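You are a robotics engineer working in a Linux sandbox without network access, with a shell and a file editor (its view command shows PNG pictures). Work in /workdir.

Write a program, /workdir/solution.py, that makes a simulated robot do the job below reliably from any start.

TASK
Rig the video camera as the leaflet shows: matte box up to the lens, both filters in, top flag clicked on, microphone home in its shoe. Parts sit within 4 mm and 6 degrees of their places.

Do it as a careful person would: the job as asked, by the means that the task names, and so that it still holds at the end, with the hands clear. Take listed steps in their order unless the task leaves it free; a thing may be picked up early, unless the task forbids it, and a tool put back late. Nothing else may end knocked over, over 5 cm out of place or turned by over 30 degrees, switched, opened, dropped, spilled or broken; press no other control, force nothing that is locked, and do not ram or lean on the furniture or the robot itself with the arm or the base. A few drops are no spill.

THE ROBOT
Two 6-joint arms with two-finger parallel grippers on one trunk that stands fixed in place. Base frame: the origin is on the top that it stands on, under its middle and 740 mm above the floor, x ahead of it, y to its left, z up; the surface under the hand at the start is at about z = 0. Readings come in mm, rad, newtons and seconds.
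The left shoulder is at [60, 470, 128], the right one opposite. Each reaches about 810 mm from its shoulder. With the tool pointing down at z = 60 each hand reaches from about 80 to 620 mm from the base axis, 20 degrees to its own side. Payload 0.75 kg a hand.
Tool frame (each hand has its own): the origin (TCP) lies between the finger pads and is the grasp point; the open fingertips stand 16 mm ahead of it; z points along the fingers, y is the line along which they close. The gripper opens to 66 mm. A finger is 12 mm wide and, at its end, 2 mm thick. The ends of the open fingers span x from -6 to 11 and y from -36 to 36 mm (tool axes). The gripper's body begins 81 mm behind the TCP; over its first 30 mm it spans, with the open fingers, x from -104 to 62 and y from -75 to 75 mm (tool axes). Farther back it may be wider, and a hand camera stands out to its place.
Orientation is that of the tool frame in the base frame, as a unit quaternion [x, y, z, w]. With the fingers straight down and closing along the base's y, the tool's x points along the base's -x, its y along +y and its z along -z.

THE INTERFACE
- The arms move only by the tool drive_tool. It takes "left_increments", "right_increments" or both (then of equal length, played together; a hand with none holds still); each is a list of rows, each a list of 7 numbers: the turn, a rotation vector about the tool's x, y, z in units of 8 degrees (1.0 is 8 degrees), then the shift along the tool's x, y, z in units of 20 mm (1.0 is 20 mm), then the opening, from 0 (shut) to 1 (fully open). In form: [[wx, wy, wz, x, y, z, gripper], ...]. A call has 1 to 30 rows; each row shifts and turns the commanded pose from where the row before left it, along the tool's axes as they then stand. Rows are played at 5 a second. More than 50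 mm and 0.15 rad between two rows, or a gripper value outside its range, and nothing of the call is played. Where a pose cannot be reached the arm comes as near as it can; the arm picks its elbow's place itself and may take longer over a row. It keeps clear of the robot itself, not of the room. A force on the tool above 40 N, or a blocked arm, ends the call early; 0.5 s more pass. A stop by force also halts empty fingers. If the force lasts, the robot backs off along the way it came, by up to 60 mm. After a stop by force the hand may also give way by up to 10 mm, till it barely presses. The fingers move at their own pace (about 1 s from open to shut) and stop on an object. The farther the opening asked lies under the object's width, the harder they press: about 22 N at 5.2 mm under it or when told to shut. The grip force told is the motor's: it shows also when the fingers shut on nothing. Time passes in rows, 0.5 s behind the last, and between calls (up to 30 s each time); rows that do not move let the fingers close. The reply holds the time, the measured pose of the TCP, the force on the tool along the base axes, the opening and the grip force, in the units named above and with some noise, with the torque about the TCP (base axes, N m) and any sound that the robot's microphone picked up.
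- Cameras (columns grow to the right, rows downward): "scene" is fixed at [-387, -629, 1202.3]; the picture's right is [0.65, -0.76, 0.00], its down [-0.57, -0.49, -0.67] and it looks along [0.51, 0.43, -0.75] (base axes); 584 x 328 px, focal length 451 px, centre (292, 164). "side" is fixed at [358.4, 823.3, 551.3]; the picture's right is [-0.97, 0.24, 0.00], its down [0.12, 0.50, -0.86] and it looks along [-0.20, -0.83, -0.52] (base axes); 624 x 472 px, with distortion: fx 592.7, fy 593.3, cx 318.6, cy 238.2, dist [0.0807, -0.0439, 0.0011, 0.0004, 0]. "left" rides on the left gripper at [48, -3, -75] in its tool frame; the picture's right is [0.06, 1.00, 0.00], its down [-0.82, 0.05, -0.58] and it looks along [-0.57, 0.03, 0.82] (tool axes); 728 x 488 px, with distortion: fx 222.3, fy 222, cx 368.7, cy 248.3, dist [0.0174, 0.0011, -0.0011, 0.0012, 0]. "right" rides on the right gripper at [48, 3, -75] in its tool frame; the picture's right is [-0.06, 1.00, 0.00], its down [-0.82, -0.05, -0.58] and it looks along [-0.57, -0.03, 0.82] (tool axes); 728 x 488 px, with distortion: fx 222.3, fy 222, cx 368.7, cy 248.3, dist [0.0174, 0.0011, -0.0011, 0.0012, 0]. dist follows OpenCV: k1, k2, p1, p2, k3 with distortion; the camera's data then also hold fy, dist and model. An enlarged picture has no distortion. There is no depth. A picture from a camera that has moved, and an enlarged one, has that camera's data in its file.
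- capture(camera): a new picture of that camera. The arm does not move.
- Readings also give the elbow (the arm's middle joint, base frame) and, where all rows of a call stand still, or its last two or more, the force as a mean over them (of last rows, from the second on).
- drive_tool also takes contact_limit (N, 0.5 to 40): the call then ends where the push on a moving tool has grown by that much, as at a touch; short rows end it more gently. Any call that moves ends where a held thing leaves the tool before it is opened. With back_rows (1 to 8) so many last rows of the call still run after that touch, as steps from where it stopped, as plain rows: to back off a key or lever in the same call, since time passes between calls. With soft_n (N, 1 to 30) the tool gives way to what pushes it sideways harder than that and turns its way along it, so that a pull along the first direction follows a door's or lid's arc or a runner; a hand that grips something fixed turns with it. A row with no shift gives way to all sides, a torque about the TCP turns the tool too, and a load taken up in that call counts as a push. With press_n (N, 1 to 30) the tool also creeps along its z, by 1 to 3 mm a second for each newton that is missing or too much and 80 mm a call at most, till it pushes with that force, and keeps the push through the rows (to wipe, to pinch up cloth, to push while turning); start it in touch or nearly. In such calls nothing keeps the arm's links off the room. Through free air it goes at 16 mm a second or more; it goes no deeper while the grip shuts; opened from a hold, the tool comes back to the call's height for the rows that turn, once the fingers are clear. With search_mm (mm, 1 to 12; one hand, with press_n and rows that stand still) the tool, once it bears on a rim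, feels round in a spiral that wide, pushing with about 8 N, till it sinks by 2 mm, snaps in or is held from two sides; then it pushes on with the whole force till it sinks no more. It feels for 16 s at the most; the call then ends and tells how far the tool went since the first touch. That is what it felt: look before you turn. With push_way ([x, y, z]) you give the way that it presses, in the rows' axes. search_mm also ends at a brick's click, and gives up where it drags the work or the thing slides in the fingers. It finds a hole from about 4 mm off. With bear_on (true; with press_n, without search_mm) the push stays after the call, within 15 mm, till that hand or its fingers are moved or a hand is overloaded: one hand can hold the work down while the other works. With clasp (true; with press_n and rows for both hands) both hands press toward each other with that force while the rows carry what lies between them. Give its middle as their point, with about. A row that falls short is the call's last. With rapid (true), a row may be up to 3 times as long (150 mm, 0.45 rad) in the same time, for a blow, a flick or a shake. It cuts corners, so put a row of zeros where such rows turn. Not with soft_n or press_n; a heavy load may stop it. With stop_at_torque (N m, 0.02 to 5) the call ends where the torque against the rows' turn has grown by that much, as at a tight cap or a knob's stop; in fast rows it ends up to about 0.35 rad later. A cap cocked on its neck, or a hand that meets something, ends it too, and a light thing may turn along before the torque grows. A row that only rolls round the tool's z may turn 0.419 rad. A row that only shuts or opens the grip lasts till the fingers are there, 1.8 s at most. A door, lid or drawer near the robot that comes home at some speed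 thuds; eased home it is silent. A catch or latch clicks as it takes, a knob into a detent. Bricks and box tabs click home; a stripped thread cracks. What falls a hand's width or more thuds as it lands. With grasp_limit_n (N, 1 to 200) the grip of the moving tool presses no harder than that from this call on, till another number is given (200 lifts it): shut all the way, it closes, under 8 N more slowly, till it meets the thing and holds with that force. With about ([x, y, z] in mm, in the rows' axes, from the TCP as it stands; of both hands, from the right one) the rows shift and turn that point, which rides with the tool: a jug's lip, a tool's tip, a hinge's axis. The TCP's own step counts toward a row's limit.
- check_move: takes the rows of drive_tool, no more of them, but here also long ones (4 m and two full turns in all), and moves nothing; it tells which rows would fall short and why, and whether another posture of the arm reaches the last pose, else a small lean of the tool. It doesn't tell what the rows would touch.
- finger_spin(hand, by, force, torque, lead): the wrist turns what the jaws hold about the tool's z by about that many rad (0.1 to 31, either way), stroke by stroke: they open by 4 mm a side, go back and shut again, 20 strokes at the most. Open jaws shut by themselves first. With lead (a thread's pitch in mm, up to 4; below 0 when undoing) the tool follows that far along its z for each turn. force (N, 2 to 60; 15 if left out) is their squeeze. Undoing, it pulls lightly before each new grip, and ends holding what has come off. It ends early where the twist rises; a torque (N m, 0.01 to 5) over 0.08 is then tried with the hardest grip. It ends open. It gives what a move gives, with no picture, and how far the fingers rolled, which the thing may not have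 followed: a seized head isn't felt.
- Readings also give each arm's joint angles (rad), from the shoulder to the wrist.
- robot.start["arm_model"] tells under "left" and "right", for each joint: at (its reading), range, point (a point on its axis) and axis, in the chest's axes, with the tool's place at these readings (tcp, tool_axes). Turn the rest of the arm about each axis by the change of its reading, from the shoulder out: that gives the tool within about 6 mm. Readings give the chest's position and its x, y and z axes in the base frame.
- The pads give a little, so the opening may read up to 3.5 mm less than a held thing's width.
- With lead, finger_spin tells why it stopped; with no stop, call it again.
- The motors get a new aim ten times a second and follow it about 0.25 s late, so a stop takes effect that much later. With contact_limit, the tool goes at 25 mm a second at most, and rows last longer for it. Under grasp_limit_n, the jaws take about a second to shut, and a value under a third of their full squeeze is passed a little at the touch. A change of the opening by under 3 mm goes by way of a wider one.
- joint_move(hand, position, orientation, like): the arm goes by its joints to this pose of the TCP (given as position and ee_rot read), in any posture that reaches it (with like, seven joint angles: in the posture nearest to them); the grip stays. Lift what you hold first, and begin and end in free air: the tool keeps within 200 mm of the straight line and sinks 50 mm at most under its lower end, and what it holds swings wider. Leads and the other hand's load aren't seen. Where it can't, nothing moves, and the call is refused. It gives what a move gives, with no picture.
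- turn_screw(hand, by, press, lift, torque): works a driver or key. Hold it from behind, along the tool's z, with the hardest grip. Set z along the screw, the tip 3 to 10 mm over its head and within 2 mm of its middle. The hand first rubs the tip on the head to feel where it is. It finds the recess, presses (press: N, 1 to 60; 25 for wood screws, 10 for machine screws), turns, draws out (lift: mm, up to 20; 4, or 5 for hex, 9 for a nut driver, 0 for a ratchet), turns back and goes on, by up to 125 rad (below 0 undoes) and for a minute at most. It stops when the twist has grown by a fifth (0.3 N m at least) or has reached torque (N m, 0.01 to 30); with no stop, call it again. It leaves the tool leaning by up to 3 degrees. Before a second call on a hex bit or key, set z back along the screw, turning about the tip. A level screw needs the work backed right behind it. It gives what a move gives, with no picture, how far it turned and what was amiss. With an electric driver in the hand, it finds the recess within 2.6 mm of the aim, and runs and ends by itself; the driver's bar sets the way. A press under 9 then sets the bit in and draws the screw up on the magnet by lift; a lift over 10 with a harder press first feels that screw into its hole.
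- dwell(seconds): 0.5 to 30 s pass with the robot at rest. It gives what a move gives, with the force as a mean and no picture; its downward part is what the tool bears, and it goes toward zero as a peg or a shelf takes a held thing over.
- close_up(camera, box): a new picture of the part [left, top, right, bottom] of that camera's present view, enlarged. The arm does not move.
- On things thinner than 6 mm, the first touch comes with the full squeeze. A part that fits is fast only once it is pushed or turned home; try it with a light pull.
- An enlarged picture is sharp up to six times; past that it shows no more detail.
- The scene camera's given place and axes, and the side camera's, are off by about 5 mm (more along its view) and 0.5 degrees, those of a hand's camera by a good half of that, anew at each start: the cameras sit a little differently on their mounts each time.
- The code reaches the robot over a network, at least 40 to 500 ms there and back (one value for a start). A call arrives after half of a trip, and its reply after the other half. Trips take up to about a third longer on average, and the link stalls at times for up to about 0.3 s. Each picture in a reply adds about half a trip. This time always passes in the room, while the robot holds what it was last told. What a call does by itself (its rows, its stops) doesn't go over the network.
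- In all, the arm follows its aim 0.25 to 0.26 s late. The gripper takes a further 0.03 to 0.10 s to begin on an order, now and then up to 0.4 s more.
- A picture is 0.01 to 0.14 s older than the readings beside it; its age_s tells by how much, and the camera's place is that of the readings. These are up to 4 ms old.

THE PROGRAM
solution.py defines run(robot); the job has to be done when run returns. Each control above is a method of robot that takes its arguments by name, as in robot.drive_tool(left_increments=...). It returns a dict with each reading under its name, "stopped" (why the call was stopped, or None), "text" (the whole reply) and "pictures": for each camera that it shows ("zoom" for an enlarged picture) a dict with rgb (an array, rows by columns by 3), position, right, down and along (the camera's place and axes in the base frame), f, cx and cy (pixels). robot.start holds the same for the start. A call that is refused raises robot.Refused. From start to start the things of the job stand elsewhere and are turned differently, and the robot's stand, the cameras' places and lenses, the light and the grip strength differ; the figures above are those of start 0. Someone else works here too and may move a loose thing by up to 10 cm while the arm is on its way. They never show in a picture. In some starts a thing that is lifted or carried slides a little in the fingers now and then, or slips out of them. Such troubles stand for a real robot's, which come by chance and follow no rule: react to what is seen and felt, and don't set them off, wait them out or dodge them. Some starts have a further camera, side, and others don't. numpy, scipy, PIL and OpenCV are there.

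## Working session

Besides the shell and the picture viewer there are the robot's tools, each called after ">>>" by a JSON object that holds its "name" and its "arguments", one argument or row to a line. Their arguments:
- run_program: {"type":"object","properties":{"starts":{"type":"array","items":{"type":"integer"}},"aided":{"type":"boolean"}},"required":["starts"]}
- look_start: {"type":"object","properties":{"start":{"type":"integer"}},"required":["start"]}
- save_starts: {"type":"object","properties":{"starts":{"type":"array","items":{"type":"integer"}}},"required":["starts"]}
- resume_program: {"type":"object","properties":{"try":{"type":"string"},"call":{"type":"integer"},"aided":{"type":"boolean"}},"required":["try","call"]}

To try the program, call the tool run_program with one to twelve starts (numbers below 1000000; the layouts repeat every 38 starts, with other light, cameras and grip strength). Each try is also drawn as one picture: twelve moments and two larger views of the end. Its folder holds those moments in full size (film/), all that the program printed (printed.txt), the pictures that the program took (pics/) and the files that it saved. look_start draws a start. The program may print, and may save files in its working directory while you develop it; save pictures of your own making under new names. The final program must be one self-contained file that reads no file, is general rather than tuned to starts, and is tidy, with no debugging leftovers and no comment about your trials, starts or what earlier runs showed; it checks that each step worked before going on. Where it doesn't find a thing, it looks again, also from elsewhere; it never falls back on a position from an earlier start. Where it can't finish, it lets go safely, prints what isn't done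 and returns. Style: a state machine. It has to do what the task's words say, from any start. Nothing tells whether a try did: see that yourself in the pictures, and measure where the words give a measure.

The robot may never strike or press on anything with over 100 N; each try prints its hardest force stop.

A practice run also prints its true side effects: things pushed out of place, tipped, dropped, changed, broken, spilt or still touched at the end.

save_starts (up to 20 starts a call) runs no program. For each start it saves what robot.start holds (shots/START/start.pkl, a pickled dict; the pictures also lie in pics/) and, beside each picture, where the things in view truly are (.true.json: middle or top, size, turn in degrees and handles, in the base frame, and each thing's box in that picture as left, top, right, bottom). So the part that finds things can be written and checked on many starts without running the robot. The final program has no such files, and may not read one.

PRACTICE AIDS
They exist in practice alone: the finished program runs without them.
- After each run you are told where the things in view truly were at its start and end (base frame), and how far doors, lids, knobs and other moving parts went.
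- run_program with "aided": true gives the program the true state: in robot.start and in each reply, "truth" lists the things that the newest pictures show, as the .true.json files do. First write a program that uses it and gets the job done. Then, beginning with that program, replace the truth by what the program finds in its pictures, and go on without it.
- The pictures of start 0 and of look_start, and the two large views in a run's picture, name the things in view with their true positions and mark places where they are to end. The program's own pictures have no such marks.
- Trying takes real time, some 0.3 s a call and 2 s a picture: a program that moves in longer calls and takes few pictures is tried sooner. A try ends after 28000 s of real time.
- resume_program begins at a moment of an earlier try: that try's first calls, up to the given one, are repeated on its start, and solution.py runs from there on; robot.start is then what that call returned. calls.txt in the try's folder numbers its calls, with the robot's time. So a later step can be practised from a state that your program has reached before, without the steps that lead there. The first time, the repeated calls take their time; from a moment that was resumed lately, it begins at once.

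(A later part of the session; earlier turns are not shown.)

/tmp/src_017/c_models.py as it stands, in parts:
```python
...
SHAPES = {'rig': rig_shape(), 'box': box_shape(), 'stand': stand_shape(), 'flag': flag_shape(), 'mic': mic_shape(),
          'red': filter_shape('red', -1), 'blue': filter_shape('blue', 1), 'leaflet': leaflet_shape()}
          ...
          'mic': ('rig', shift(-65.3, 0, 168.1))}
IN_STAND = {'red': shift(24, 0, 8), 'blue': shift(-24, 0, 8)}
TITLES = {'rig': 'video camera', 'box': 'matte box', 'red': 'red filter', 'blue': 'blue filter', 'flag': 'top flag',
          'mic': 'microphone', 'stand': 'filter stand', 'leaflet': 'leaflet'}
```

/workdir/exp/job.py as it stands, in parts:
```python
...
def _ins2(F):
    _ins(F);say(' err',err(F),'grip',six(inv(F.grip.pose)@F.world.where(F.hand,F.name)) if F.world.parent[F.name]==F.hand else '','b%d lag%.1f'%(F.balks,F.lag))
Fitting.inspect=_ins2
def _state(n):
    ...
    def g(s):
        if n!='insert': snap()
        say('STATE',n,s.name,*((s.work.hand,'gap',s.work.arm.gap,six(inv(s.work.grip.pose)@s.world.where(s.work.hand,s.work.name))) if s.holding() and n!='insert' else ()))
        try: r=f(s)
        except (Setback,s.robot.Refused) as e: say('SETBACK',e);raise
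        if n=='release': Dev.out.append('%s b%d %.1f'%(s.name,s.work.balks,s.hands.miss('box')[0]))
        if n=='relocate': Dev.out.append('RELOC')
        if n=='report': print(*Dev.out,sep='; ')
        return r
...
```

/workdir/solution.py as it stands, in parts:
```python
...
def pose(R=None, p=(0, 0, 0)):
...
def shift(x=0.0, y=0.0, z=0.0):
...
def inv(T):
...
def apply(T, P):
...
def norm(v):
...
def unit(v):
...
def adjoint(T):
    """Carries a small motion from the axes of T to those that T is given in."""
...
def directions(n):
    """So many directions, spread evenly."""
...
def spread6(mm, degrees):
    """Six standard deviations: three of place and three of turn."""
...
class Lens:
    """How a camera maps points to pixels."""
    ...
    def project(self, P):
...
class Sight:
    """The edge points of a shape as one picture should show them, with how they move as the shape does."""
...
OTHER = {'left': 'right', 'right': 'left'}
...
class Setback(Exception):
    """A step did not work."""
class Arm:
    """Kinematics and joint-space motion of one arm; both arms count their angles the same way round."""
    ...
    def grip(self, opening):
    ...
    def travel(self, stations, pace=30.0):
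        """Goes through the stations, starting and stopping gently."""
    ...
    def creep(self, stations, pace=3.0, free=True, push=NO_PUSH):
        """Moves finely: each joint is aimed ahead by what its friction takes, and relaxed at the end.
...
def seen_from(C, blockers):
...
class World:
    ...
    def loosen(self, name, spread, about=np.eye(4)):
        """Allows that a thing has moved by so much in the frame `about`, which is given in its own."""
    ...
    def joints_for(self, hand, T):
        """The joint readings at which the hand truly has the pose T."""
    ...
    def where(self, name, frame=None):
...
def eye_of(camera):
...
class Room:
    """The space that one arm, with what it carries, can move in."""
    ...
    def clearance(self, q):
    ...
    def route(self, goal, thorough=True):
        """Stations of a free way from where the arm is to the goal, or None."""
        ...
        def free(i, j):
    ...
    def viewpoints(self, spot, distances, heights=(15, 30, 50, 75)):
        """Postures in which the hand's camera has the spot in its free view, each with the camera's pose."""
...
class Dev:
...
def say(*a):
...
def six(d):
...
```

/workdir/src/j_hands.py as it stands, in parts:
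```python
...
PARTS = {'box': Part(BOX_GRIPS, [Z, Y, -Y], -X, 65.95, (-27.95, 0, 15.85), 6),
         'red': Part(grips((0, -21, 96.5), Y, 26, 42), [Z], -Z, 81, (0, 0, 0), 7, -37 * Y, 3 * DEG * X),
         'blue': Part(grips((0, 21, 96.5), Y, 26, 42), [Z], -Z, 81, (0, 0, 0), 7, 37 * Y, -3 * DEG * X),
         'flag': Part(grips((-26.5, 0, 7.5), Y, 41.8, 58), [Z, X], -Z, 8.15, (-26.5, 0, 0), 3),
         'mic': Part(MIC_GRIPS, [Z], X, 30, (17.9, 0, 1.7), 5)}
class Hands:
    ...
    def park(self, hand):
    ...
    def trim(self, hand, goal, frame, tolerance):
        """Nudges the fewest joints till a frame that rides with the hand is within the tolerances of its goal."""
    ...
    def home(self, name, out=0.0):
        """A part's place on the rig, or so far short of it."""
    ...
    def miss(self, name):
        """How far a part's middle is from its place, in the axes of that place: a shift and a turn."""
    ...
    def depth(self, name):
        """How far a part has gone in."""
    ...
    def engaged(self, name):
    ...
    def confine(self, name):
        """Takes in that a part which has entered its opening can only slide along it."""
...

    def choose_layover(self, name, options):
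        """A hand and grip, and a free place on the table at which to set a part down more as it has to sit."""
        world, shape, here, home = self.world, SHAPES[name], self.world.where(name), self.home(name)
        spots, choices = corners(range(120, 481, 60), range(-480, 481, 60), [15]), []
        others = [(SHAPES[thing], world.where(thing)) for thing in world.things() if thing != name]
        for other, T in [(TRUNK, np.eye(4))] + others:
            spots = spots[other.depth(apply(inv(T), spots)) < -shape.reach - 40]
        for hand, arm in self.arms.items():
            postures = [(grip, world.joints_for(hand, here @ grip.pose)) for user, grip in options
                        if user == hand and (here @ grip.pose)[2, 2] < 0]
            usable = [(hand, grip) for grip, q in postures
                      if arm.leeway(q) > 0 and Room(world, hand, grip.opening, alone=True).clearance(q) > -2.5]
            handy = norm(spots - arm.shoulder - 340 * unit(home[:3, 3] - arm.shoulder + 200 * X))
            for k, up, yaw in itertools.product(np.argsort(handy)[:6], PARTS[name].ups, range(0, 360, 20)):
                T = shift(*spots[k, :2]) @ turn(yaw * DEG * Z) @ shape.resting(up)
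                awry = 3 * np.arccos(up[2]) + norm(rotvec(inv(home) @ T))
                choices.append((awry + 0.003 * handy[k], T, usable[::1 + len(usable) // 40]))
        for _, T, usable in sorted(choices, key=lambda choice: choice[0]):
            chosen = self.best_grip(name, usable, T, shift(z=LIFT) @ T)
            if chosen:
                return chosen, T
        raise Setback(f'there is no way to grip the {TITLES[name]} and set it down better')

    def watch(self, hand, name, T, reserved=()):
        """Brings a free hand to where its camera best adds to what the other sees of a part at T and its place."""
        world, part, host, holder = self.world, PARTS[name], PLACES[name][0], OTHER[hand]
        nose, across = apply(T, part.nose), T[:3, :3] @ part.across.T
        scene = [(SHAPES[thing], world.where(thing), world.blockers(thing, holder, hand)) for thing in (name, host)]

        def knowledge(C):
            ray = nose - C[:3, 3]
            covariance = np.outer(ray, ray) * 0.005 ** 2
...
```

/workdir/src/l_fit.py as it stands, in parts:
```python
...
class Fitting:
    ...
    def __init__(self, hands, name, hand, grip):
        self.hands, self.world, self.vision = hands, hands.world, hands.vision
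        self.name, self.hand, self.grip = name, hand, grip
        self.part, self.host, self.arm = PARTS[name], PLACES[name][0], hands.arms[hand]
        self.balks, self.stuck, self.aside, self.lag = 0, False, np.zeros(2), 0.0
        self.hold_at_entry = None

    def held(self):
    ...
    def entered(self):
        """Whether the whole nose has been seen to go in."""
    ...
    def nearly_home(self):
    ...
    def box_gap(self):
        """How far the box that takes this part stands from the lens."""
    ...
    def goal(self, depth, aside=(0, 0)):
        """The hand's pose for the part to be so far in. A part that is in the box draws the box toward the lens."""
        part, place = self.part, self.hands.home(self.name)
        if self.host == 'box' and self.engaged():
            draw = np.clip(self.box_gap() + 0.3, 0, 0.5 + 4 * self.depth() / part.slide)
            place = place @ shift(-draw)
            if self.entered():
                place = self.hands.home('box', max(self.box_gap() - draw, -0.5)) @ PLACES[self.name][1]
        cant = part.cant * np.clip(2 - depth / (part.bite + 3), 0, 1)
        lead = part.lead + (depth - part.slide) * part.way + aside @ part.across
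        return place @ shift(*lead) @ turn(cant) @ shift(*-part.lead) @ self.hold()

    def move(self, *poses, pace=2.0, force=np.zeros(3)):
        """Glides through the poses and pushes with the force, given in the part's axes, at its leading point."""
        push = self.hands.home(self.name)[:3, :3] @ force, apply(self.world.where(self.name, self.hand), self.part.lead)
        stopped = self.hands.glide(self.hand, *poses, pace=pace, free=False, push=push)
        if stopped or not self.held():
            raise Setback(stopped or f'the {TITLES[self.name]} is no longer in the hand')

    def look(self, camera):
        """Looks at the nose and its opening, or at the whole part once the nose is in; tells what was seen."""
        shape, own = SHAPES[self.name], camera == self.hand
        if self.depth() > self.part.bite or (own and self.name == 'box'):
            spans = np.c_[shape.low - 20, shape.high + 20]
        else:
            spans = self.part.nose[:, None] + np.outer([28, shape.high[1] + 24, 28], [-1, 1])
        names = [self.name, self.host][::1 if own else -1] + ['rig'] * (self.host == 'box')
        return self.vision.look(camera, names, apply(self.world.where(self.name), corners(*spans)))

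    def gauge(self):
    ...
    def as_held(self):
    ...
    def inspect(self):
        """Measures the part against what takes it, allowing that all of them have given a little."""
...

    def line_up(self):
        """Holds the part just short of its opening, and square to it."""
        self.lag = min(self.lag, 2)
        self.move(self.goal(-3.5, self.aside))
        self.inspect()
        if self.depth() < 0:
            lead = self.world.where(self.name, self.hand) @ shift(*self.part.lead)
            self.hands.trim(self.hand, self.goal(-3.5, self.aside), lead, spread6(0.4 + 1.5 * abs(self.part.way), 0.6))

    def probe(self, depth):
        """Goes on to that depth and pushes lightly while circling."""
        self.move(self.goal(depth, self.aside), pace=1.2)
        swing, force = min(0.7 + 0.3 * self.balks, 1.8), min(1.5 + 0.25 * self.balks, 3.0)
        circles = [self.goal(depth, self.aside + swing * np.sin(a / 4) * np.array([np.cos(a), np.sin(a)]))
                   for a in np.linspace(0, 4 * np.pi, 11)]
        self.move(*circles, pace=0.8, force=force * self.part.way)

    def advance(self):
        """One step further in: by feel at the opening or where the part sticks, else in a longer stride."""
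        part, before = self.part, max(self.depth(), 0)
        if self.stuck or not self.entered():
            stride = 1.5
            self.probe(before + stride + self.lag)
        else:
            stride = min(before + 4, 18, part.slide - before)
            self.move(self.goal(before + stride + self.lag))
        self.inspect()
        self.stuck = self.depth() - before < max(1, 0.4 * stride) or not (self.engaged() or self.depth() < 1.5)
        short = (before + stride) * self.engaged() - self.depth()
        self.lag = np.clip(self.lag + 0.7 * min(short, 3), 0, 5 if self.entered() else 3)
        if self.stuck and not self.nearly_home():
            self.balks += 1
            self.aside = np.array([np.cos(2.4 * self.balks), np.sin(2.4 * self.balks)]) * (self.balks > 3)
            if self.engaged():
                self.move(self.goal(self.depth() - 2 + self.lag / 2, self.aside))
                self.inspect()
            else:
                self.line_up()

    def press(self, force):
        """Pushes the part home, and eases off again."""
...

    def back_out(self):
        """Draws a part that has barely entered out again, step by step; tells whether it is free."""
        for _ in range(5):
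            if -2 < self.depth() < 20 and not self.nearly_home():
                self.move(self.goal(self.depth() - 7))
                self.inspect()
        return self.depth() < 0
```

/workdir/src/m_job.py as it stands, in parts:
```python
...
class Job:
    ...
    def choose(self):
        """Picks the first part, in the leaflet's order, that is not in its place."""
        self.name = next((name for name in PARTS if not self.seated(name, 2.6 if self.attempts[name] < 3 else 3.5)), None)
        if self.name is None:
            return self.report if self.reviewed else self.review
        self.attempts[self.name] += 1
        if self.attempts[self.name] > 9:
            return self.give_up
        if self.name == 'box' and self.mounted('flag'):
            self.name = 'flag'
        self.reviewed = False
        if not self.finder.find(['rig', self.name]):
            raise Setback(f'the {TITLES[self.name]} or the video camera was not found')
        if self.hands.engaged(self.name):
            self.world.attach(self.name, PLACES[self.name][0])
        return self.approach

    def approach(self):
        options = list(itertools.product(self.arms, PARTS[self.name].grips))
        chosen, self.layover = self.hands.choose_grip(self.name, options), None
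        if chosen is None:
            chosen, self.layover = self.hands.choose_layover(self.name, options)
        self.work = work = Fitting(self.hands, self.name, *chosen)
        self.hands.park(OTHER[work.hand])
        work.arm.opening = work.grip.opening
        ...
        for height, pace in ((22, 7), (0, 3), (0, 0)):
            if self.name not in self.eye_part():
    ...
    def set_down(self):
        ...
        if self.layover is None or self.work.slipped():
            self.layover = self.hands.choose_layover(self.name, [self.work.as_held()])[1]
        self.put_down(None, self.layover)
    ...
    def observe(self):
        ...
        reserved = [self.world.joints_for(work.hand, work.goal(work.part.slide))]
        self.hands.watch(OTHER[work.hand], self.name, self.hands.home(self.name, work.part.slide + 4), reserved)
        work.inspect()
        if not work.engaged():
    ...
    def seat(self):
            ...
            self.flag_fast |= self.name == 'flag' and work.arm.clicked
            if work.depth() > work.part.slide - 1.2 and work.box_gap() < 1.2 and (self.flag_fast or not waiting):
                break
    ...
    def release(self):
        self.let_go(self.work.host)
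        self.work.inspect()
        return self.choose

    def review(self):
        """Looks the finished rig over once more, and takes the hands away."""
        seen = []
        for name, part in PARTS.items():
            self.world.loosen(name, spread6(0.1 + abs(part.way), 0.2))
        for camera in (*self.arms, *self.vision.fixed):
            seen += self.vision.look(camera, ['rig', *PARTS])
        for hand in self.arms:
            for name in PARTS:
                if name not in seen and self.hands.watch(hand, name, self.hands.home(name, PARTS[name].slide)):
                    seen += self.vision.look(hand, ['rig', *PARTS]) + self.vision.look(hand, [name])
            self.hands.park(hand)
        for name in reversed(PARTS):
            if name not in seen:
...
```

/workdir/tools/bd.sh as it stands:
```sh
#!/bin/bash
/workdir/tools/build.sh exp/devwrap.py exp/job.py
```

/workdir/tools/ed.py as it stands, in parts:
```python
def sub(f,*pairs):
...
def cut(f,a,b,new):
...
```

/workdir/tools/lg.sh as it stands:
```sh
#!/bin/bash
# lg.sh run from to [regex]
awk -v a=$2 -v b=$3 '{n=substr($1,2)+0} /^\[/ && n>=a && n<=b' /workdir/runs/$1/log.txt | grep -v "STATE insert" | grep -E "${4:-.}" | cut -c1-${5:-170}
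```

```bash
cd /workdir; tools/lg.sh 018_start16 100 260 'STATE (seat|release|review|grasp)| err' 150 | cut -c1-150| head -48; tools/lg.sh 018_start28 190 262 'STATE (seat|release|review|grasp)| err' 150 | tail -22
```

```text
[101 195s]  err d-4.7 (1.3 1.3 85.7 | 3.0 0.0 0.1) box (1.1 0.1 -0.3 | -0.3 -0.1 -0.0) grip (-2.4 0.0 0.2 | 0.1 -0.1 -0.2) b0 lag0.0
[110 212s]  err d2.6 (0.4 1.7 78.4 | 3.1 0.0 0.1) box (1.2 0.1 -0.3 | -0.3 0.2 -0.0) grip (-2.4 0.0 0.2 | 0.1 -0.1 -0.2) b0 lag0.0
[114 222s]  err d3.7 (0.5 1.2 77.3 | 3.1 0.5 0.1) box (1.1 0.1 -0.3 | -0.3 -0.1 0.1) grip (-2.4 0.1 0.2 | 0.1 -0.1 -0.1) b0 lag0.0
[118 231s]  err d6.0 (0.5 1.0 75.0 | 3.3 0.2 0.1) box (1.2 0.2 -0.2 | -0.4 -0.1 0.0) grip (-2.5 0.1 0.2 | 0.1 -0.1 -0.2) b0 lag0.3
[122 240s]  err d9.1 (-0.4 0.5 71.9 | 2.9 0.5 0.0) box (1.1 0.1 -0.2 | -0.3 -0.3 0.1) grip (-2.4 0.2 0.3 | 0.2 -0.1 -0.2) b0 lag0.0
[125 244s]  err d20.7 (0.5 0.2 60.3 | -0.1 -0.0 0.2) box (1.4 0.1 -0.4 | -0.2 0.0 0.0) grip (-2.4 0.1 0.3 | 0.1 -0.1 -0.0) b0 lag0.0
[128 249s]  err d39.2 (0.3 0.3 41.8 | 0.0 -0.6 0.2) box (1.7 0.1 -0.5 | -0.2 0.6 -0.3) grip (-2.3 0.0 0.2 | 0.1 -0.3 -0.0) b0 lag1.0
[131 253s]  err d55.0 (0.9 0.2 26.0 | 0.0 -0.9 0.1) box (3.3 0.1 -0.3 | -0.2 0.1 0.0) grip (-2.4 0.0 0.6 | 0.1 -0.0 0.1) b0 lag0.6
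[134 258s]  err d72.5 (-0.2 0.7 8.5 | 0.8 -0.3 -0.2) box (3.8 0.0 -0.2 | -0.2 -0.2 -0.4) grip (-2.8 0.2 0.8 | 0.3 -0.0 -0.5) b0 lag2.2
[137 262s]  err d80.7 (0.4 0.3 0.3 | 0.1 -0.5 0.1) box (3.4 0.2 -0.1 | -0.2 -0.2 0.3) grip (-2.4 0.0 0.6 | 0.1 0.1 -0.1) b0 lag2.6
[137 262s] STATE seat red left gap 24.80 (-2.4 0.0 0.6 | 0.1 0.1 -0.1)
[141 268s]  err d80.8 (0.3 0.5 0.2 | 0.2 -0.4 0.1) box (3.0 0.1 -0.0 | -0.2 -0.3 -0.2) grip (-2.3 -0.0 0.5 | 0.1 -0.0 -0.0) b0 lag2.8
[145 274s]  err d80.7 (0.1 0.5 0.3 | 0.3 -0.2 0.1) box (3.0 0.1 0.0 | -0.2 -0.3 -0.1) grip (-2.2 -0.0 0.4 | 0.1 -0.1 -0.0) b0 lag3.0
[149 280s]  err d80.7 (0.2 0.5 0.3 | 0.3 -0.3 0.0) box (3.4 -0.0 -0.0 | -0.2 -0.1 -0.2) grip (-2.2 -0.0 0.3 | 0.0 -0.2 -0.1) b0 lag3.1
[153 286s]  err d80.8 (0.3 0.6 0.2 | 0.2 -0.3 0.2) box (3.5 0.1 0.1 | -0.2 -0.1 0.1) grip (-2.2 -0.0 0.4 | 0.1 -0.3 0.0) b0 lag3.3
[157 292s]  err d80.8 (0.1 0.5 0.2 | 0.2 -0.2 0.1) box (3.3 0.0 0.1 | -0.2 -0.2 -0.0) grip (-2.2 -0.0 0.4 | 0.1 -0.3 0.1) b0 lag3.5
[161 299s]  err d80.8 (0.5 0.5 0.2 | 0.1 -0.4 0.2) box (3.3 -0.1 0.0 | -0.1 0.0 -0.3) grip (-2.2 -0.1 0.3 | 0.0 -0.5 0.1) b0 lag3.7
[165 305s]  err d80.8 (0.1 0.3 0.2 | 0.2 -0.2 0.1) box (3.2 -0.1 -0.0 | -0.1 -0.1 -0.2) grip (-2.1 -0.1 0.3 | -0.0 -0.7 0.1) b0 lag3.8
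[165 305s] STATE release red left gap 24.80 (-2.1 -0.1 0.3 | -0.0 -0.7 0.1)
[169 312s]  err d80.8 (0.0 0.2 0.2 | 0.1 -0.2 -0.0) box (3.5 -0.1 -0.0 | -0.2 0.0 -0.1) grip  b0 lag4.0
[176 330s] STATE grasp box
[181 345s]  err d63.5 (2.4 0.2 0.2 | -0.2 0.3 -0.2) grip (-0.9 -0.0 -0.4 | -0.3 -0.0 0.0) b0 lag0.0
[181 345s] STATE seat box right gap 55.50 (-0.9 -0.0 -0.4 | -0.3 -0.0 0.0)
[185 350s]  err d65.6 (0.3 -0.2 0.2 | -0.1 0.1 -0.0) grip (-0.9 -0.0 -0.4 | -0.2 -0.1 0.0) b0 lag0.0
[185 350s] STATE release box right gap 55.50 (-0.9 -0.0 -0.4 | -0.2 -0.1 0.0)
[189 356s]  err d64.1 (1.9 -0.3 -0.1 | -0.1 -0.0 -0.0) grip  b0 lag0.2
[199 379s] STATE grasp blue
[210 404s]  err d-21.3 (1.0 -1.5 102.3 | -2.7 -0.4 0.1) box (1.7 0.0 -0.1 | -0.2 0.0 -0.1) grip (-2.1 0.0 1.5 | -0.2 -0.1 0.1) b0 lag0.0
[213 409s]  err d-5.1 (-0.4 0.7 86.1 | -2.5 0.3 -0.1) box (1.5 -0.1 -0.1 | -0.1 -0.1 -0.1) grip (-2.2 0.1 1.5 | -0.1 -0.1 0.2) b0 lag0.0
[222 427s]  err d1.2 (0.7 1.2 79.8 | -2.8 0.2 0.3) box (1.3 -0.0 0.0 | -0.1 -0.0 -0.3) grip (-2.1 0.1 1.4 | -0.1 -0.2 0.1) b0 lag0.0
[226 435s]  err d1.5 (1.0 0.8 79.5 | -2.9 -0.9 0.4) box (2.0 -0.1 0.1 | -0.2 0.7 -0.5) grip (-2.1 0.1 1.4 | -0.0 -0.2 0.2) b0 lag0.0
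[229 439s]  err d-5.1 (1.8 1.4 86.1 | -2.9 0.5 0.1) box (1.2 0.1 0.2 | -0.1 0.0 -0.6) grip (-2.1 0.1 1.4 | -0.1 -0.2 0.2) b1 lag0.0
[237 455s]  err d1.6 (0.8 -0.3 79.4 | -3.2 0.1 -0.1) box (1.4 0.1 0.2 | -0.0 0.1 -0.6) grip (-2.1 0.1 1.4 | -0.1 -0.3 0.1) b1 lag0.0
[242 466s]  err d3.4 (0.5 -0.3 77.6 | -3.1 0.2 -0.1) box (1.8 0.1 0.3 | -0.0 0.0 -0.6) grip (-2.1 0.1 1.5 | -0.0 -0.3 0.1) b1 lag0.0
[247 476s]  err d8.2 (0.0 -0.1 72.8 | -3.3 0.5 -0.1) box (2.0 -0.0 0.4 | 0.0 -0.0 -0.5) grip (-2.1 -0.0 1.3 | -0.1 -0.3 0.1) b1 lag0.0
[250 481s]  err d20.9 (0.5 0.3 60.1 | -0.1 -1.0 -0.4) box (3.8 0.1 0.4 | -0.0 0.8 -0.0) grip (-2.0 -0.0 1.3 | -0.2 -0.4 -0.0) b1 lag0.0
[253 485s]  err d39.3 (0.6 0.2 41.7 | -0.1 -0.4 -0.3) box (3.8 0.1 0.5 | 0.1 0.3 -0.1) grip (-2.0 0.0 1.3 | -0.2 -0.4 -0.0) b1 lag0.0
[256 490s]  err d56.5 (0.5 0.0 24.5 | -0.3 -0.0 -0.1) box (3.6 0.1 0.6 | 0.1 -0.1 0.0) grip (-2.0 -0.0 1.3 | -0.3 -0.4 0.1) b1 lag0.0
[259 495s]  err d74.2 (-0.2 0.1 6.8 | 0.0 -0.0 0.1) box (4.3 0.3 0.5 | 0.0 -0.3 -0.0) grip (-1.9 -0.1 1.3 | -0.3 -0.5 0.3) b1 lag0.5
[196 382s]  err d-18.9 (3.2 1.4 27.1 | 0.5 1.2 -0.8) box (1.4 0.2 0.3 | -0.1 0.2 0.3) grip (-1.6 -0.0 -0.0 | -0.0 -0.2 0.2) b0 lag0.0
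[200 388s]  err d-4.7 (0.4 2.1 12.8 | 0.3 0.3 -0.3) box (1.5 0.2 0.2 | -0.1 0.1 0.3) grip (-1.5 -0.0 -0.1 | -0.1 -0.3 0.1) b0 lag0.0
[210 406s]  err d0.6 (-0.2 0.7 7.5 | 0.0 0.4 -0.4) box (1.5 0.2 0.2 | -0.0 -0.1 0.4) grip (-1.6 -0.0 -0.1 | -0.1 -0.3 0.1) b0 lag0.0
[214 411s]  err d-4.4 (-0.3 1.1 12.6 | 0.1 0.3 -0.2) box (1.5 0.2 0.1 | 0.0 -0.1 0.3) grip (-1.5 -0.0 -0.1 | -0.1 -0.3 0.1) b1 lag0.0
[224 430s]  err d1.7 (0.4 -0.1 6.5 | -0.2 -0.1 0.5) box (2.0 -0.0 0.1 | 0.0 -0.1 -0.4) grip (-1.5 -0.0 -0.2 | -0.1 -0.3 0.1) b1 lag0.0
[230 442s]  err d3.5 (-0.1 0.3 4.6 | 0.1 0.4 -0.5) box (1.6 0.1 0.2 | -0.1 -0.5 -0.4) grip (-1.6 -0.0 -0.2 | -0.0 -0.2 0.1) b1 lag0.0
[230 442s] STATE seat flag right gap 41.20 (-1.6 -0.0 -0.2 | -0.0 -0.2 0.1)
[235 449s]  err d8.0 (-0.0 -0.2 0.2 | 0.3 0.0 0.1) box (0.9 0.2 0.2 | -0.2 -0.1 -0.3) grip (-1.5 -0.0 -0.3 | -0.1 -0.3 0.1) b1 lag0.0
[235 449s] STATE release flag right gap 41.20 (-1.5 -0.0 -0.3 | -0.1 -0.3 0.1)
[239 457s]  err d8.3 (-1.7 0.1 -0.1 | 0.5 -0.3 0.1) box (3.8 0.2 0.1 | -0.3 -0.0 -0.5) grip  b1 lag0.1
[248 484s] STATE grasp flag
[253 492s]  err d7.5 (0.0 -0.1 0.6 | 0.1 -1.2 -0.1) box (0.2 -0.0 -0.0 | -0.1 1.0 -0.4) grip (-1.1 -0.1 -1.1 | -0.4 -0.5 0.0) b0 lag0.0
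[253 492s] STATE seat flag right gap 41.20 (-1.1 -0.1 -1.1 | -0.4 -0.5 0.0)
[257 498s]  err d7.6 (-0.4 -0.0 0.6 | 0.0 -0.6 -0.2) box (-0.4 0.1 0.2 | -0.1 0.4 -0.1) grip (-1.0 -0.0 -1.1 | -0.3 -0.4 0.0) b0 lag0.0
[257 498s] STATE release flag right gap 41.20 (-1.0 -0.0 -1.1 | -0.3 -0.4 0.0)
[261 505s]  err d7.5 (-0.6 -0.0 0.7 | 0.1 -0.9 -0.1) box (-0.2 -0.0 0.2 | 0.0 0.8 -0.2) grip  b0 lag0.4
```

```bash
cd /workdir; cat > /tmp/e.py <<'E'
from ed import *
sub('src/l_fit.py',
"0, False, np.zeros(2), 0.0\n","0, False, np.zeros(2), np.zeros(6)\n",
"self.box_gap() + 0.3, 0,","self.box_gap() + 0.7, 0,","self.box_gap() - draw, -0.5)","self.box_gap() - draw, -0.7)")
cut('src/l_fit.py','    def move(self','    def look(self','''    def move(self, *poses, pace=2.0, force=np.zeros(3)):
        """Glides through the poses and pushes with the force, given in the part's axes, at its leading point."""
        push = self.hands.home(self.name)[:3, :3] @ force, apply(self.world.where(self.name, self.hand), self.part.lead)
        stopped = self.arm.creep(self.hands.stations(self.hand, poses) + self.lag, pace, False, push)
        if stopped or not self.held():
            raise Setback(stopped or f'the {TITLES[self.name]} is no longer in the hand')

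    def insist(self, goal, pace):
        """Moves to the goal, and from then on aims the joints further by some of what they fell short."""
        def limited(turns, mm):
            return turns / max(1, norm(turns * Arm.LEVER) / mm)

        self.move(goal, pace=pace)
        short = self.world.joints_for(self.hand, goal) - self.arm.q
        self.lag = limited(0.9 * self.lag + 0.6 * limited(short, 4), 7 if self.entered() else 3)

''')
cut('src/l_fit.py','    def line_up(self','    def back_out(self','''    def line_up(self):
        """Holds the part just short of its opening, and square to it."""
        self.lag = np.zeros(6)
        self.move(self.goal(-3.5, self.aside))
        self.inspect()
        if self.depth() < 0:
            lead = self.world.where(self.name, self.hand) @ shift(*self.part.lead)
            self.hands.trim(self.hand, self.goal(-3.5, self.aside), lead, spread6(0.4 + 1.5 * abs(self.part.way), 0.6))

    def probe(self, depth):
        """Goes on to that depth and pushes lightly while circling."""
        self.insist(self.goal(depth, self.aside), 1.2)
        swing, force = min(0.7 + 0.3 * self.balks, 1.8), min(1.5 + 0.25 * self.balks, 3.0)
        circles = [self.goal(depth, self.aside + swing * np.sin(a / 4) * np.array([np.cos(a), np.sin(a)]))
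                   for a in np.linspace(0, 4 * np.pi, 11)]
        self.move(*circles, pace=0.8, force=force * self.part.way)

    def advance(self):
        """One step further in: by feel at the opening or where the part sticks, else in a longer stride."""
        before = max(self.depth(), 0)
        if self.stuck or not self.entered():
            stride = 1.5
            self.probe(before + stride)
        else:
            stride = min(before + 4, 18, self.part.slide - before)
            self.insist(self.goal(before + stride), 2)
        self.inspect()
        self.stuck = self.depth() - before < max(1, 0.4 * stride) or not (self.engaged() or self.depth() < 1.5)
        if self.stuck and not self.nearly_home():
            self.balks += 1
            self.aside = np.array([np.cos(2.4 * self.balks), np.sin(2.4 * self.balks)]) * (self.balks > 3)
            if self.engaged():
                self.ease_back(2)
            else:
                self.line_up()

    def ease_back(self, mm):
        self.move(self.goal(self.depth() - mm - norm(self.lag * Arm.LEVER) / 3, self.aside))
        self.inspect()

    def press(self, force):
        """Pushes the part home, and eases off again."""
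        self.move(self.goal(self.part.slide + 1), pace=1, force=force * self.part.way)
        self.insist(self.goal(self.part.slide), 1)
        self.inspect()

    def shortfall(self):
        """How far the part, or the box that takes it, is from its stop."""
        return max(-self.hands.miss(self.name)[:3] @ self.part.way, self.box_gap())

''')
sub('src/l_fit.py',"""                self.move(self.goal(self.depth() - 7))
                self.inspect()
""","""                self.ease_back(7)
""")
cut('src/j_hands.py','    def watch(self',None,'''    def watch(self, hand, names, spot, axes, reserved=()):
        """Brings a free hand to where its camera best shows how two things meet at a spot, along the given axes.

        What the other hand's camera sees is taken into account, and its reserved postures are kept free.
        """
        world, other = self.world, OTHER[hand]
        scene = [(SHAPES[name], world.where(name), world.blockers(name, other, hand)) for name in names]

        def knowledge(C):
            ray = spot - C[:3, 3]
            focal = 5 * norm(ray)
            lens = Lens(focal, centre=300 - Lens(focal, centre=(0, 0)).project(apply(inv(C), spot)))
            covariance = np.outer(ray, ray) * 0.005 ** 2
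            for shape, B, blockers in scene:
                sight = Sight(lens, shape, inv(C) @ B, seen_from(C, blockers), most=150, spacing=14)
                J = sight.across @ adjoint(inv(B) @ shift(*spot)) / sight.scale[:, None] / (0.4 + 0.002 * norm(ray))
                information = J.T @ (J * sight.weight[:, None]) + np.diag(spread6(2, 0.4) ** -2)
                covariance += np.linalg.inv(information)[:3, :3] + np.eye(3) / (1 + len(sight))
            return np.linalg.inv(covariance)

        known = 0.3 * knowledge(world.where(eye_of(other)))
        room = Room(world, hand, reserved=reserved)
        for distances in ((140, 190, 250), (330, 420, 520)):
            views = [(np.trace(axes @ np.linalg.inv(known + knowledge(C)) @ axes.T), q)
                     for q, C in room.viewpoints(spot, distances)]
            for _, q in sorted(views, key=lambda view: view[0]):
                stations = room.route(q, thorough=False) if room.clearance(q) > 20 else None
                if stations is not None:
                    self.arms[hand].travel(stations)
                    return True
        return False


''')
sub('src/m_job.py',
"""        self.hands.watch(OTHER[work.hand], self.name, self.hands.home(self.name, work.part.slide + 4), reserved)
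""","""        before = self.hands.home(self.name, work.part.slide + 4)
        self.hands.watch(OTHER[work.hand], (self.name, work.host), apply(before, work.part.nose),
                         work.part.across @ before[:3, :3].T, reserved)
""",
"if work.depth() > work.part.slide - 1.2 and work.box_gap() < 1.2 and","if work.shortfall() < 0.7 + 0.25 * attempt and",
"""        self.work.inspect()
        return self.choose
""",'''        self.work.inspect()
        return self.check_box

    def check_box(self):
        """Takes a close look at how the matte box meets the lens, since it slides at a touch."""
        world, hand = self.world, self.work.hand
        self.hands.park(OTHER[hand])
        spot = apply(world.where('rig'), LENS_FRONT)
        self.hands.watch(hand, ('box', 'rig'), spot, world.where('rig')[:3, :1].T)
        world.loosen('box', spread6((1.5, 0.3, 0.3), 0.4), shift(*SHAPES['box'].middle))
        for radius in (130, 70):
            self.vision.look(hand, ['rig', 'box'], spot + radius * directions(30))
            if self.hands.engaged('box'):
                self.hands.confine('box')
        return self.choose
''',
"""                if name not in seen and self.hands.watch(hand, name, self.hands.home(name, PARTS[name].slide)):
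""","""                spot = apply(self.world.where(name), SHAPES[name].middle)
                if name not in seen and self.hands.watch(hand, (name, 'rig'), spot, np.eye(3)):
""",
"self.layover = self.hands.choose_layover(self.name, [self.work.as_held()])[1]",
"""hand, grip = self.work.as_held()
            ups = [unit(k * Z - grip.pose[:3, 2]) for k in (3, 1, 0)]
            self.layover = self.hands.choose_layover(self.name, [(hand, grip)], PARTS[self.name].ups + ups)[1]""",
"self.hands.choose_layover(self.name, options)","self.hands.choose_layover(self.name, options, PARTS[self.name].ups)",
"2.6 if self.attempts[name] < 3","2.2 if self.attempts[name] < 3")
sub('src/j_hands.py',"def choose_layover(self, name, options):","def choose_layover(self, name, options, ups):","[:6], PARTS[name].ups, range","[:6], ups, range")
sub('src/c_models.py',"IN_STAND = {","LENS_FRONT = (59.05, 0, 135)\nIN_STAND = {")
sub('exp/job.py',"        if n=='relocate'","        if n=='check_box': Dev.out[-1]+='>%.1f'%s.hands.miss('box')[0];say(' box',six(s.hands.miss('box')))\n        if n=='relocate'",
"lag%.1f'%(F.balks,F.lag))","lag%.1f'%(F.balks,norm(F.lag*Arm.LEVER)))")
E
PYTHONPATH=tools python3 /tmp/e.py; tools/bd.sh; python3 -m pyflakes solution.py 2>&1 | head
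```

```text
2119 solution.py
python3.13: No module named pyflakes
```

>>> {"name": "run_program", "arguments": {
  "starts": [10,30,16,32,13,15,17,22,23,24]
}}

```text
start 10: the program ran to its end; ended at 663 s after 380 calls; force stops 0; side effects: none; picture: runs/019_start10/film.png
truly, at the start (base frame, mm): matte box middle [227.0, -352.0, 75.0], turned 13.0 degrees; red filter middle [397.0, 148.0, 61.0], turned -54.0 degrees; blue filter middle [369.0, 187.0, 61.0], turned -54.0 degrees; orange microphone middle [270.0, 287.0, 22.0], turned -177.0 degrees; top flag middle [19.0, -290.0, 8.0], turned -147.0 degrees; video camera middle [268.0, -80.0, 88.0], turned -90.0 degrees; filter stand middle [383.0, 167.0, 15.0], turned -54.0 degrees; leaflet middle [530.0, -322.0, 133.0], turned -87.0 degrees
truly, at the end (base frame, mm): matte box middle [268.0, -168.0, 97.0], turned -89.0 degrees; red filter middle [268.0, -148.0, 136.0], turned -89.0 degrees; blue filter middle [268.0, -161.0, 136.0], turned -89.0 degrees; orange microphone middle [268.0, -17.0, 190.0], turned -90.0 degrees; top flag middle [269.0, -212.0, 172.0], turned -90.0 degrees; leaflet middle [530.0, -322.0, 133.0], turned -87.0 degrees; filter stand middle [384.0, 167.0, 15.0], turned -54.0 degrees; video camera middle [268.0, -80.0, 88.0], turned -90.0 degrees
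The video camera is rigged.
box b0 1.0>0.7; RELOC; red b0 -0.1>0.5; blue b0 0.7>1.2; flag b0 -0.2>0.2; mic b0 0.6>1.4

start 30: the program ran to its end; ended at 717 s after 378 calls; force stops 0; side effects: none; picture: runs/019_start30/film.png
truly, at the start (base frame, mm): matte box middle [336.0, -70.0, 75.0], turned -32.0 degrees; red filter middle [392.0, 138.0, 61.0], turned -111.0 degrees; blue filter middle [409.0, 183.0, 61.0], turned -111.0 degrees; orange microphone middle [193.0, 181.0, 22.0], turned 45.0 degrees; top flag middle [263.0, -352.0, 8.0], turned -132.0 degrees; video camera middle [218.0, -30.0, 88.0], turned -90.0 degrees; filter stand middle [400.0, 161.0, 15.0], turned -111.0 degrees; leaflet middle [504.0, -217.0, 133.0], turned -89.0 degrees
truly, at the end (base frame, mm): matte box middle [218.0, -117.0, 97.0], turned -90.0 degrees; red filter middle [218.0, -97.0, 136.0], turned -90.0 degrees; blue filter middle [218.0, -111.0, 136.0], turned -90.0 degrees; orange microphone middle [218.0, 34.0, 190.0], turned -90.0 degrees; top flag middle [218.0, -161.0, 172.0], turned -90.0 degrees; leaflet middle [504.0, -217.0, 133.0], turned -89.0 degrees; filter stand middle [399.0, 160.0, 15.0], turned -111.0 degrees; video camera middle [218.0, -30.0, 88.0], turned -90.0 degrees
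The video camera is rigged.
box b0 0.5>0.5; red b0 -0.9>1.1; blue b0 0.2>-0.7; flag b0 1.1>0.3; mic b3 0.3>0.1

start 16: the program ran to its end; ended at 774 s after 416 calls; force stops 0; side effects: none; picture: runs/019_start16/film.png
truly, at the start (base frame, mm): matte box middle [64.0, -135.0, 75.0], turned 157.0 degrees; red filter middle [268.0, 301.0, 61.0], turned -67.0 degrees; blue filter middle [249.0, 346.0, 61.0], turned -67.0 degrees; orange microphone middle [133.0, 335.0, 22.0], turned -80.0 degrees; top flag middle [164.0, -140.0, 8.0], turned -1.0 degrees; filter stand middle [258.0, 324.0, 15.0], turned -67.0 degrees; video camera middle [118.0, 70.0, 88.0], turned -90.0 degrees
truly, at the end (base frame, mm): matte box middle [118.0, -17.0, 97.0], turned -90.0 degrees; red filter middle [118.0, 2.0, 136.0], turned -90.0 degrees; blue filter middle [118.0, -10.0, 136.0], turned -90.0 degrees; orange microphone middle [118.0, 133.0, 190.0], turned -90.0 degrees; top flag middle [118.0, -61.0, 172.0], turned -90.0 degrees; filter stand middle [258.0, 324.0, 15.0], turned -67.0 degrees; video camera middle [118.0, 70.0, 88.0], turned -90.0 degrees
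The video camera is rigged.
box b0 -0.0>-0.1; red b0 1.6>2.5; box b0 -0.3>0.0; blue b1 0.6>0.9; flag b0 0.1>0.4; mic b0 0.4>1.2

start 32: the program ran to its end; ended at 694 s after 318 calls; force stops 0; side effects: none; picture: runs/019_start32/film.png
truly, at the start (base frame, mm): matte box middle [240.0, -225.0, 75.0], turned 118.0 degrees; red filter middle [440.0, 94.0, 61.0], turned -129.0 degrees; blue filter middle [470.0, 131.0, 61.0], turned -129.0 degrees; orange microphone middle [128.0, 136.0, 22.0], turned -125.0 degrees; top flag middle [321.0, -344.0, 8.0], turned -109.0 degrees; video camera middle [268.0, -30.0, 88.0], turned -90.0 degrees; filter stand middle [455.0, 113.0, 15.0], turned -129.0 degrees; leaflet middle [535.0, -268.0, 133.0], turned -98.0 degrees
truly, at the end (base frame, mm): matte box middle [268.0, -117.0, 97.0], turned -90.0 degrees; red filter middle [268.0, -98.0, 136.0], turned -90.0 degrees; blue filter middle [268.0, -111.0, 136.0], turned -90.0 degrees; orange microphone middle [268.0, 33.0, 190.0], turned -90.0 degrees; top flag middle [268.0, -161.0, 172.0], turned -90.0 degrees; leaflet middle [535.0, -268.0, 133.0], turned -98.0 degrees; video camera middle [268.0, -30.0, 88.0], turned -90.0 degrees
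The video camera is rigged.
box b0 0.1>0.4; red b0 0.5>0.1; blue b0 0.7>0.5; flag b0 -0.3>0.3; mic b0 0.3>0.6

start 13: the program ran to its end; ended at 651 s after 359 calls; force stops 0; side effects: none; picture: runs/019_start13/film.png
truly, at the start (base frame, mm): matte box middle [309.0, -237.0, 75.0], turned 134.0 degrees; red filter middle [475.0, 317.0, 61.0], turned -57.0 degrees; blue filter middle [449.0, 357.0, 61.0], turned -57.0 degrees; orange microphone middle [192.0, 148.0, 22.0], turned -135.0 degrees; top flag middle [420.0, -386.0, 8.0], turned -91.0 degrees; video camera middle [318.0, 70.0, 88.0], turned -90.0 degrees; filter stand middle [462.0, 337.0, 15.0], turned -57.0 degrees; leaflet middle [561.0, 22.0, 133.0], turned -96.0 degrees
truly, at the end (base frame, mm): matte box middle [318.0, -18.0, 97.0], turned -90.0 degrees; red filter middle [318.0, 2.0, 136.0], turned -90.0 degrees; blue filter middle [318.0, -11.0, 136.0], turned -90.0 degrees; orange microphone middle [318.0, 133.0, 190.0], turned -90.0 degrees; top flag middle [318.0, -61.0, 172.0], turned -90.0 degrees; filter stand middle [460.0, 338.0, 15.0], turned -57.0 degrees; video camera middle [318.0, 70.0, 88.0], turned -90.0 degrees
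The video camera is rigged.
box b0 0.3>0.2; red b0 -0.5>0.3; blue b0 -1.1>0.3; RELOC; flag b0 -0.5>0.7; mic b0 0.7>0.8; red b0 0.4>0.9

start 15: the program ran to its end; ended at 806 s after 403 calls; force stops 0; side effects: none; picture: runs/019_start15/film.png
truly, at the start (base frame, mm): matte box middle [142.0, -244.0, 75.0], turned -100.0 degrees; red filter middle [349.0, 229.0, 61.0], turned -120.0 degrees; blue filter middle [374.0, 270.0, 61.0], turned -120.0 degrees; orange microphone middle [43.0, 214.0, 22.0], turned -152.0 degrees; top flag middle [237.0, -364.0, 8.0], turned 178.0 degrees; video camera middle [218.0, -30.0, 88.0], turned -90.0 degrees; leaflet middle [410.0, -135.0, 133.0], turned -94.0 degrees; filter stand middle [362.0, 249.0, 15.0], turned -120.0 degrees
truly, at the end (base frame, mm): matte box middle [218.0, -118.0, 97.0], turned -89.0 degrees; red filter middle [218.0, -98.0, 136.0], turned -89.0 degrees; blue filter middle [218.0, -111.0, 136.0], turned -89.0 degrees; orange microphone middle [218.0, 33.0, 190.0], turned -90.0 degrees; top flag middle [218.0, -161.0, 172.0], turned -90.0 degrees; filter stand middle [363.0, 248.0, 15.0], turned -121.0 degrees; leaflet middle [410.0, -135.0, 133.0], turned -94.0 degrees
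The video camera is rigged.
box b0 0.6>0.3; red b0 -0.1>1.6; blue b0 0.5>1.7; flag b0 -0.5>0.2; mic b1 0.2>2.4; flag b0 -1.4>-0.4

start 17: the program ran to its end; ended at 687 s after 357 calls; force stops 0; side effects: none; picture: runs/019_start17/film.png
truly, at the start (base frame, mm): matte box middle [185.0, -275.0, 75.0], turned 82.0 degrees; red filter middle [393.0, 103.0, 61.0], turned -101.0 degrees; blue filter middle [402.0, 150.0, 61.0], turned -101.0 degrees; orange microphone middle [270.0, 209.0, 22.0], turned 123.0 degrees; top flag middle [37.0, -152.0, 8.0], turned -162.0 degrees; video camera middle [218.0, -30.0, 88.0], turned -90.0 degrees; leaflet middle [424.0, -271.0, 133.0], turned -80.0 degrees; filter stand middle [398.0, 126.0, 15.0], turned -101.0 degrees
truly, at the end (base frame, mm): matte box middle [218.0, -118.0, 97.0], turned -90.0 degrees; red filter middle [218.0, -99.0, 136.0], turned -90.0 degrees; blue filter middle [218.0, -111.0, 136.0], turned -90.0 degrees; orange microphone middle [218.0, 33.0, 190.0], turned -90.0 degrees; top flag middle [218.0, -162.0, 172.0], turned -90.0 degrees; leaflet middle [424.0, -271.0, 133.0], turned -80.0 degrees; filter stand middle [397.0, 126.0, 15.0], turned -101.0 degrees; video camera middle [218.0, -30.0, 88.0], turned -90.0 degrees
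The video camera is rigged.
box b0 0.7>1.3; red b0 0.0>-0.5; blue b1 -0.5>0.6; flag b0 1.1>1.4; mic b0 1.4>1.2

start 22: the program ran to its end; ended at 620 s after 332 calls; force stops 0; side effects: none; picture: runs/019_start22/film.png
truly, at the start (base frame, mm): matte box middle [148.0, 16.0, 75.0], turned 158.0 degrees; red filter middle [477.0, 266.0, 61.0], turned -63.0 degrees; blue filter middle [455.0, 309.0, 61.0], turned -63.0 degrees; orange microphone middle [304.0, 343.0, 22.0], turned -84.0 degrees; top flag middle [215.0, -284.0, 8.0], turned 115.0 degrees; video camera middle [318.0, 70.0, 88.0], turned -90.0 degrees; filter stand middle [466.0, 288.0, 15.0], turned -63.0 degrees; leaflet middle [511.0, -161.0, 133.0], turned -91.0 degrees
truly, at the end (base frame, mm): matte box middle [318.0, -17.0, 97.0], turned -90.0 degrees; red filter middle [318.0, 3.0, 136.0], turned -90.0 degrees; blue filter middle [318.0, -11.0, 136.0], turned -90.0 degrees; orange microphone middle [318.0, 133.0, 190.0], turned -90.0 degrees; top flag middle [318.0, -61.0, 172.0], turned -90.0 degrees; video camera middle [318.0, 70.0, 88.0], turned -90.0 degrees; filter stand middle [466.0, 288.0, 15.0], turned -63.0 degrees; leaflet middle [511.0, -161.0, 133.0], turned -91.0 degrees
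The video camera is rigged.
box b0 0.1>0.3; red b0 0.6>1.7; blue b0 -0.4>1.2; flag b0 0.1>0.4; mic b0 0.4>0.7

start 23: the program ran to its end; ended at 702 s after 337 calls; force stops 0; side effects: none; picture: runs/019_start23/film.png
truly, at the start (base frame, mm): matte box middle [209.0, -60.0, 75.0], turned 5.0 degrees; red filter middle [411.0, 331.0, 61.0], turned -86.0 degrees; blue filter middle [407.0, 379.0, 61.0], turned -86.0 degrees; orange microphone middle [207.0, 235.0, 22.0], turned -105.0 degrees; top flag middle [209.0, -329.0, 8.0], turned 87.0 degrees; video camera middle [318.0, 70.0, 88.0], turned -90.0 degrees; filter stand middle [409.0, 355.0, 15.0], turned -86.0 degrees
truly, at the end (base frame, mm): matte box middle [318.0, -18.0, 97.0], turned -89.0 degrees; red filter middle [318.0, 2.0, 136.0], turned -89.0 degrees; blue filter middle [318.0, -10.0, 136.0], turned -89.0 degrees; orange microphone middle [317.0, 133.0, 190.0], turned -90.0 degrees; top flag middle [318.0, -61.0, 172.0], turned -90.0 degrees; filter stand middle [408.0, 355.0, 15.0], turned -86.0 degrees; video camera middle [318.0, 70.0, 88.0], turned -90.0 degrees; leaflet middle [495.0, -94.0, 133.0], turned -89.0 degrees
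The video camera is rigged.
box b0 0.2>0.1; red b0 0.9>1.5; blue b0 -0.8>0.1; flag b0 0.2>0.0; mic b0 0.1>0.6

start 24: the program ran to its end; ended at 904 s after 447 calls; force stops 0; side effects: none; picture: runs/019_start24/film.png
truly, at the start (base frame, mm): matte box middle [371.0, -160.0, 75.0], turned 62.0 degrees; red filter middle [515.0, 289.0, 61.0], turned -105.0 degrees; blue filter middle [527.0, 336.0, 61.0], turned -105.0 degrees; orange microphone middle [473.0, 166.0, 22.0], turned 35.0 degrees; top flag middle [135.0, -320.0, 8.0], turned -179.0 degrees; video camera middle [318.0, 70.0, 88.0], turned -90.0 degrees; filter stand middle [521.0, 312.0, 15.0], turned -105.0 degrees
truly, at the end (base frame, mm): matte box middle [318.0, -19.0, 97.0], turned -90.0 degrees; red filter middle [319.0, 1.0, 136.0], turned -90.0 degrees; blue filter middle [319.0, -12.0, 136.0], turned -90.0 degrees; orange microphone middle [473.0, 166.0, 22.0], turned 35.0 degrees; top flag middle [135.0, -320.0, 8.0], turned -179.0 degrees; video camera middle [318.0, 70.0, 88.0], turned -90.0 degrees; filter stand middle [522.0, 312.0, 15.0], turned -106.0 degrees
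lift: stopped in row 15 (left hand): the held thing left the tool; the commanded pose is now the measured one
grasp: the top flag is not held as it should be
grasp: the top flag is not held as it should be
grasp: the top flag is not held as it should be
grasp: the top flag is not held as it should be
grasp: the top flag is not held as it should be
grasp: the top flag is not held as it should be
grasp: the top flag is not held as it should be
grasp: the top flag is not held as it should be
grasp: the top flag is not held as it should be
Not in place: top flag, microphone
box b0 0.4>0.3; red b0 0.9>1.8; blue b0 1.1>1.7
```

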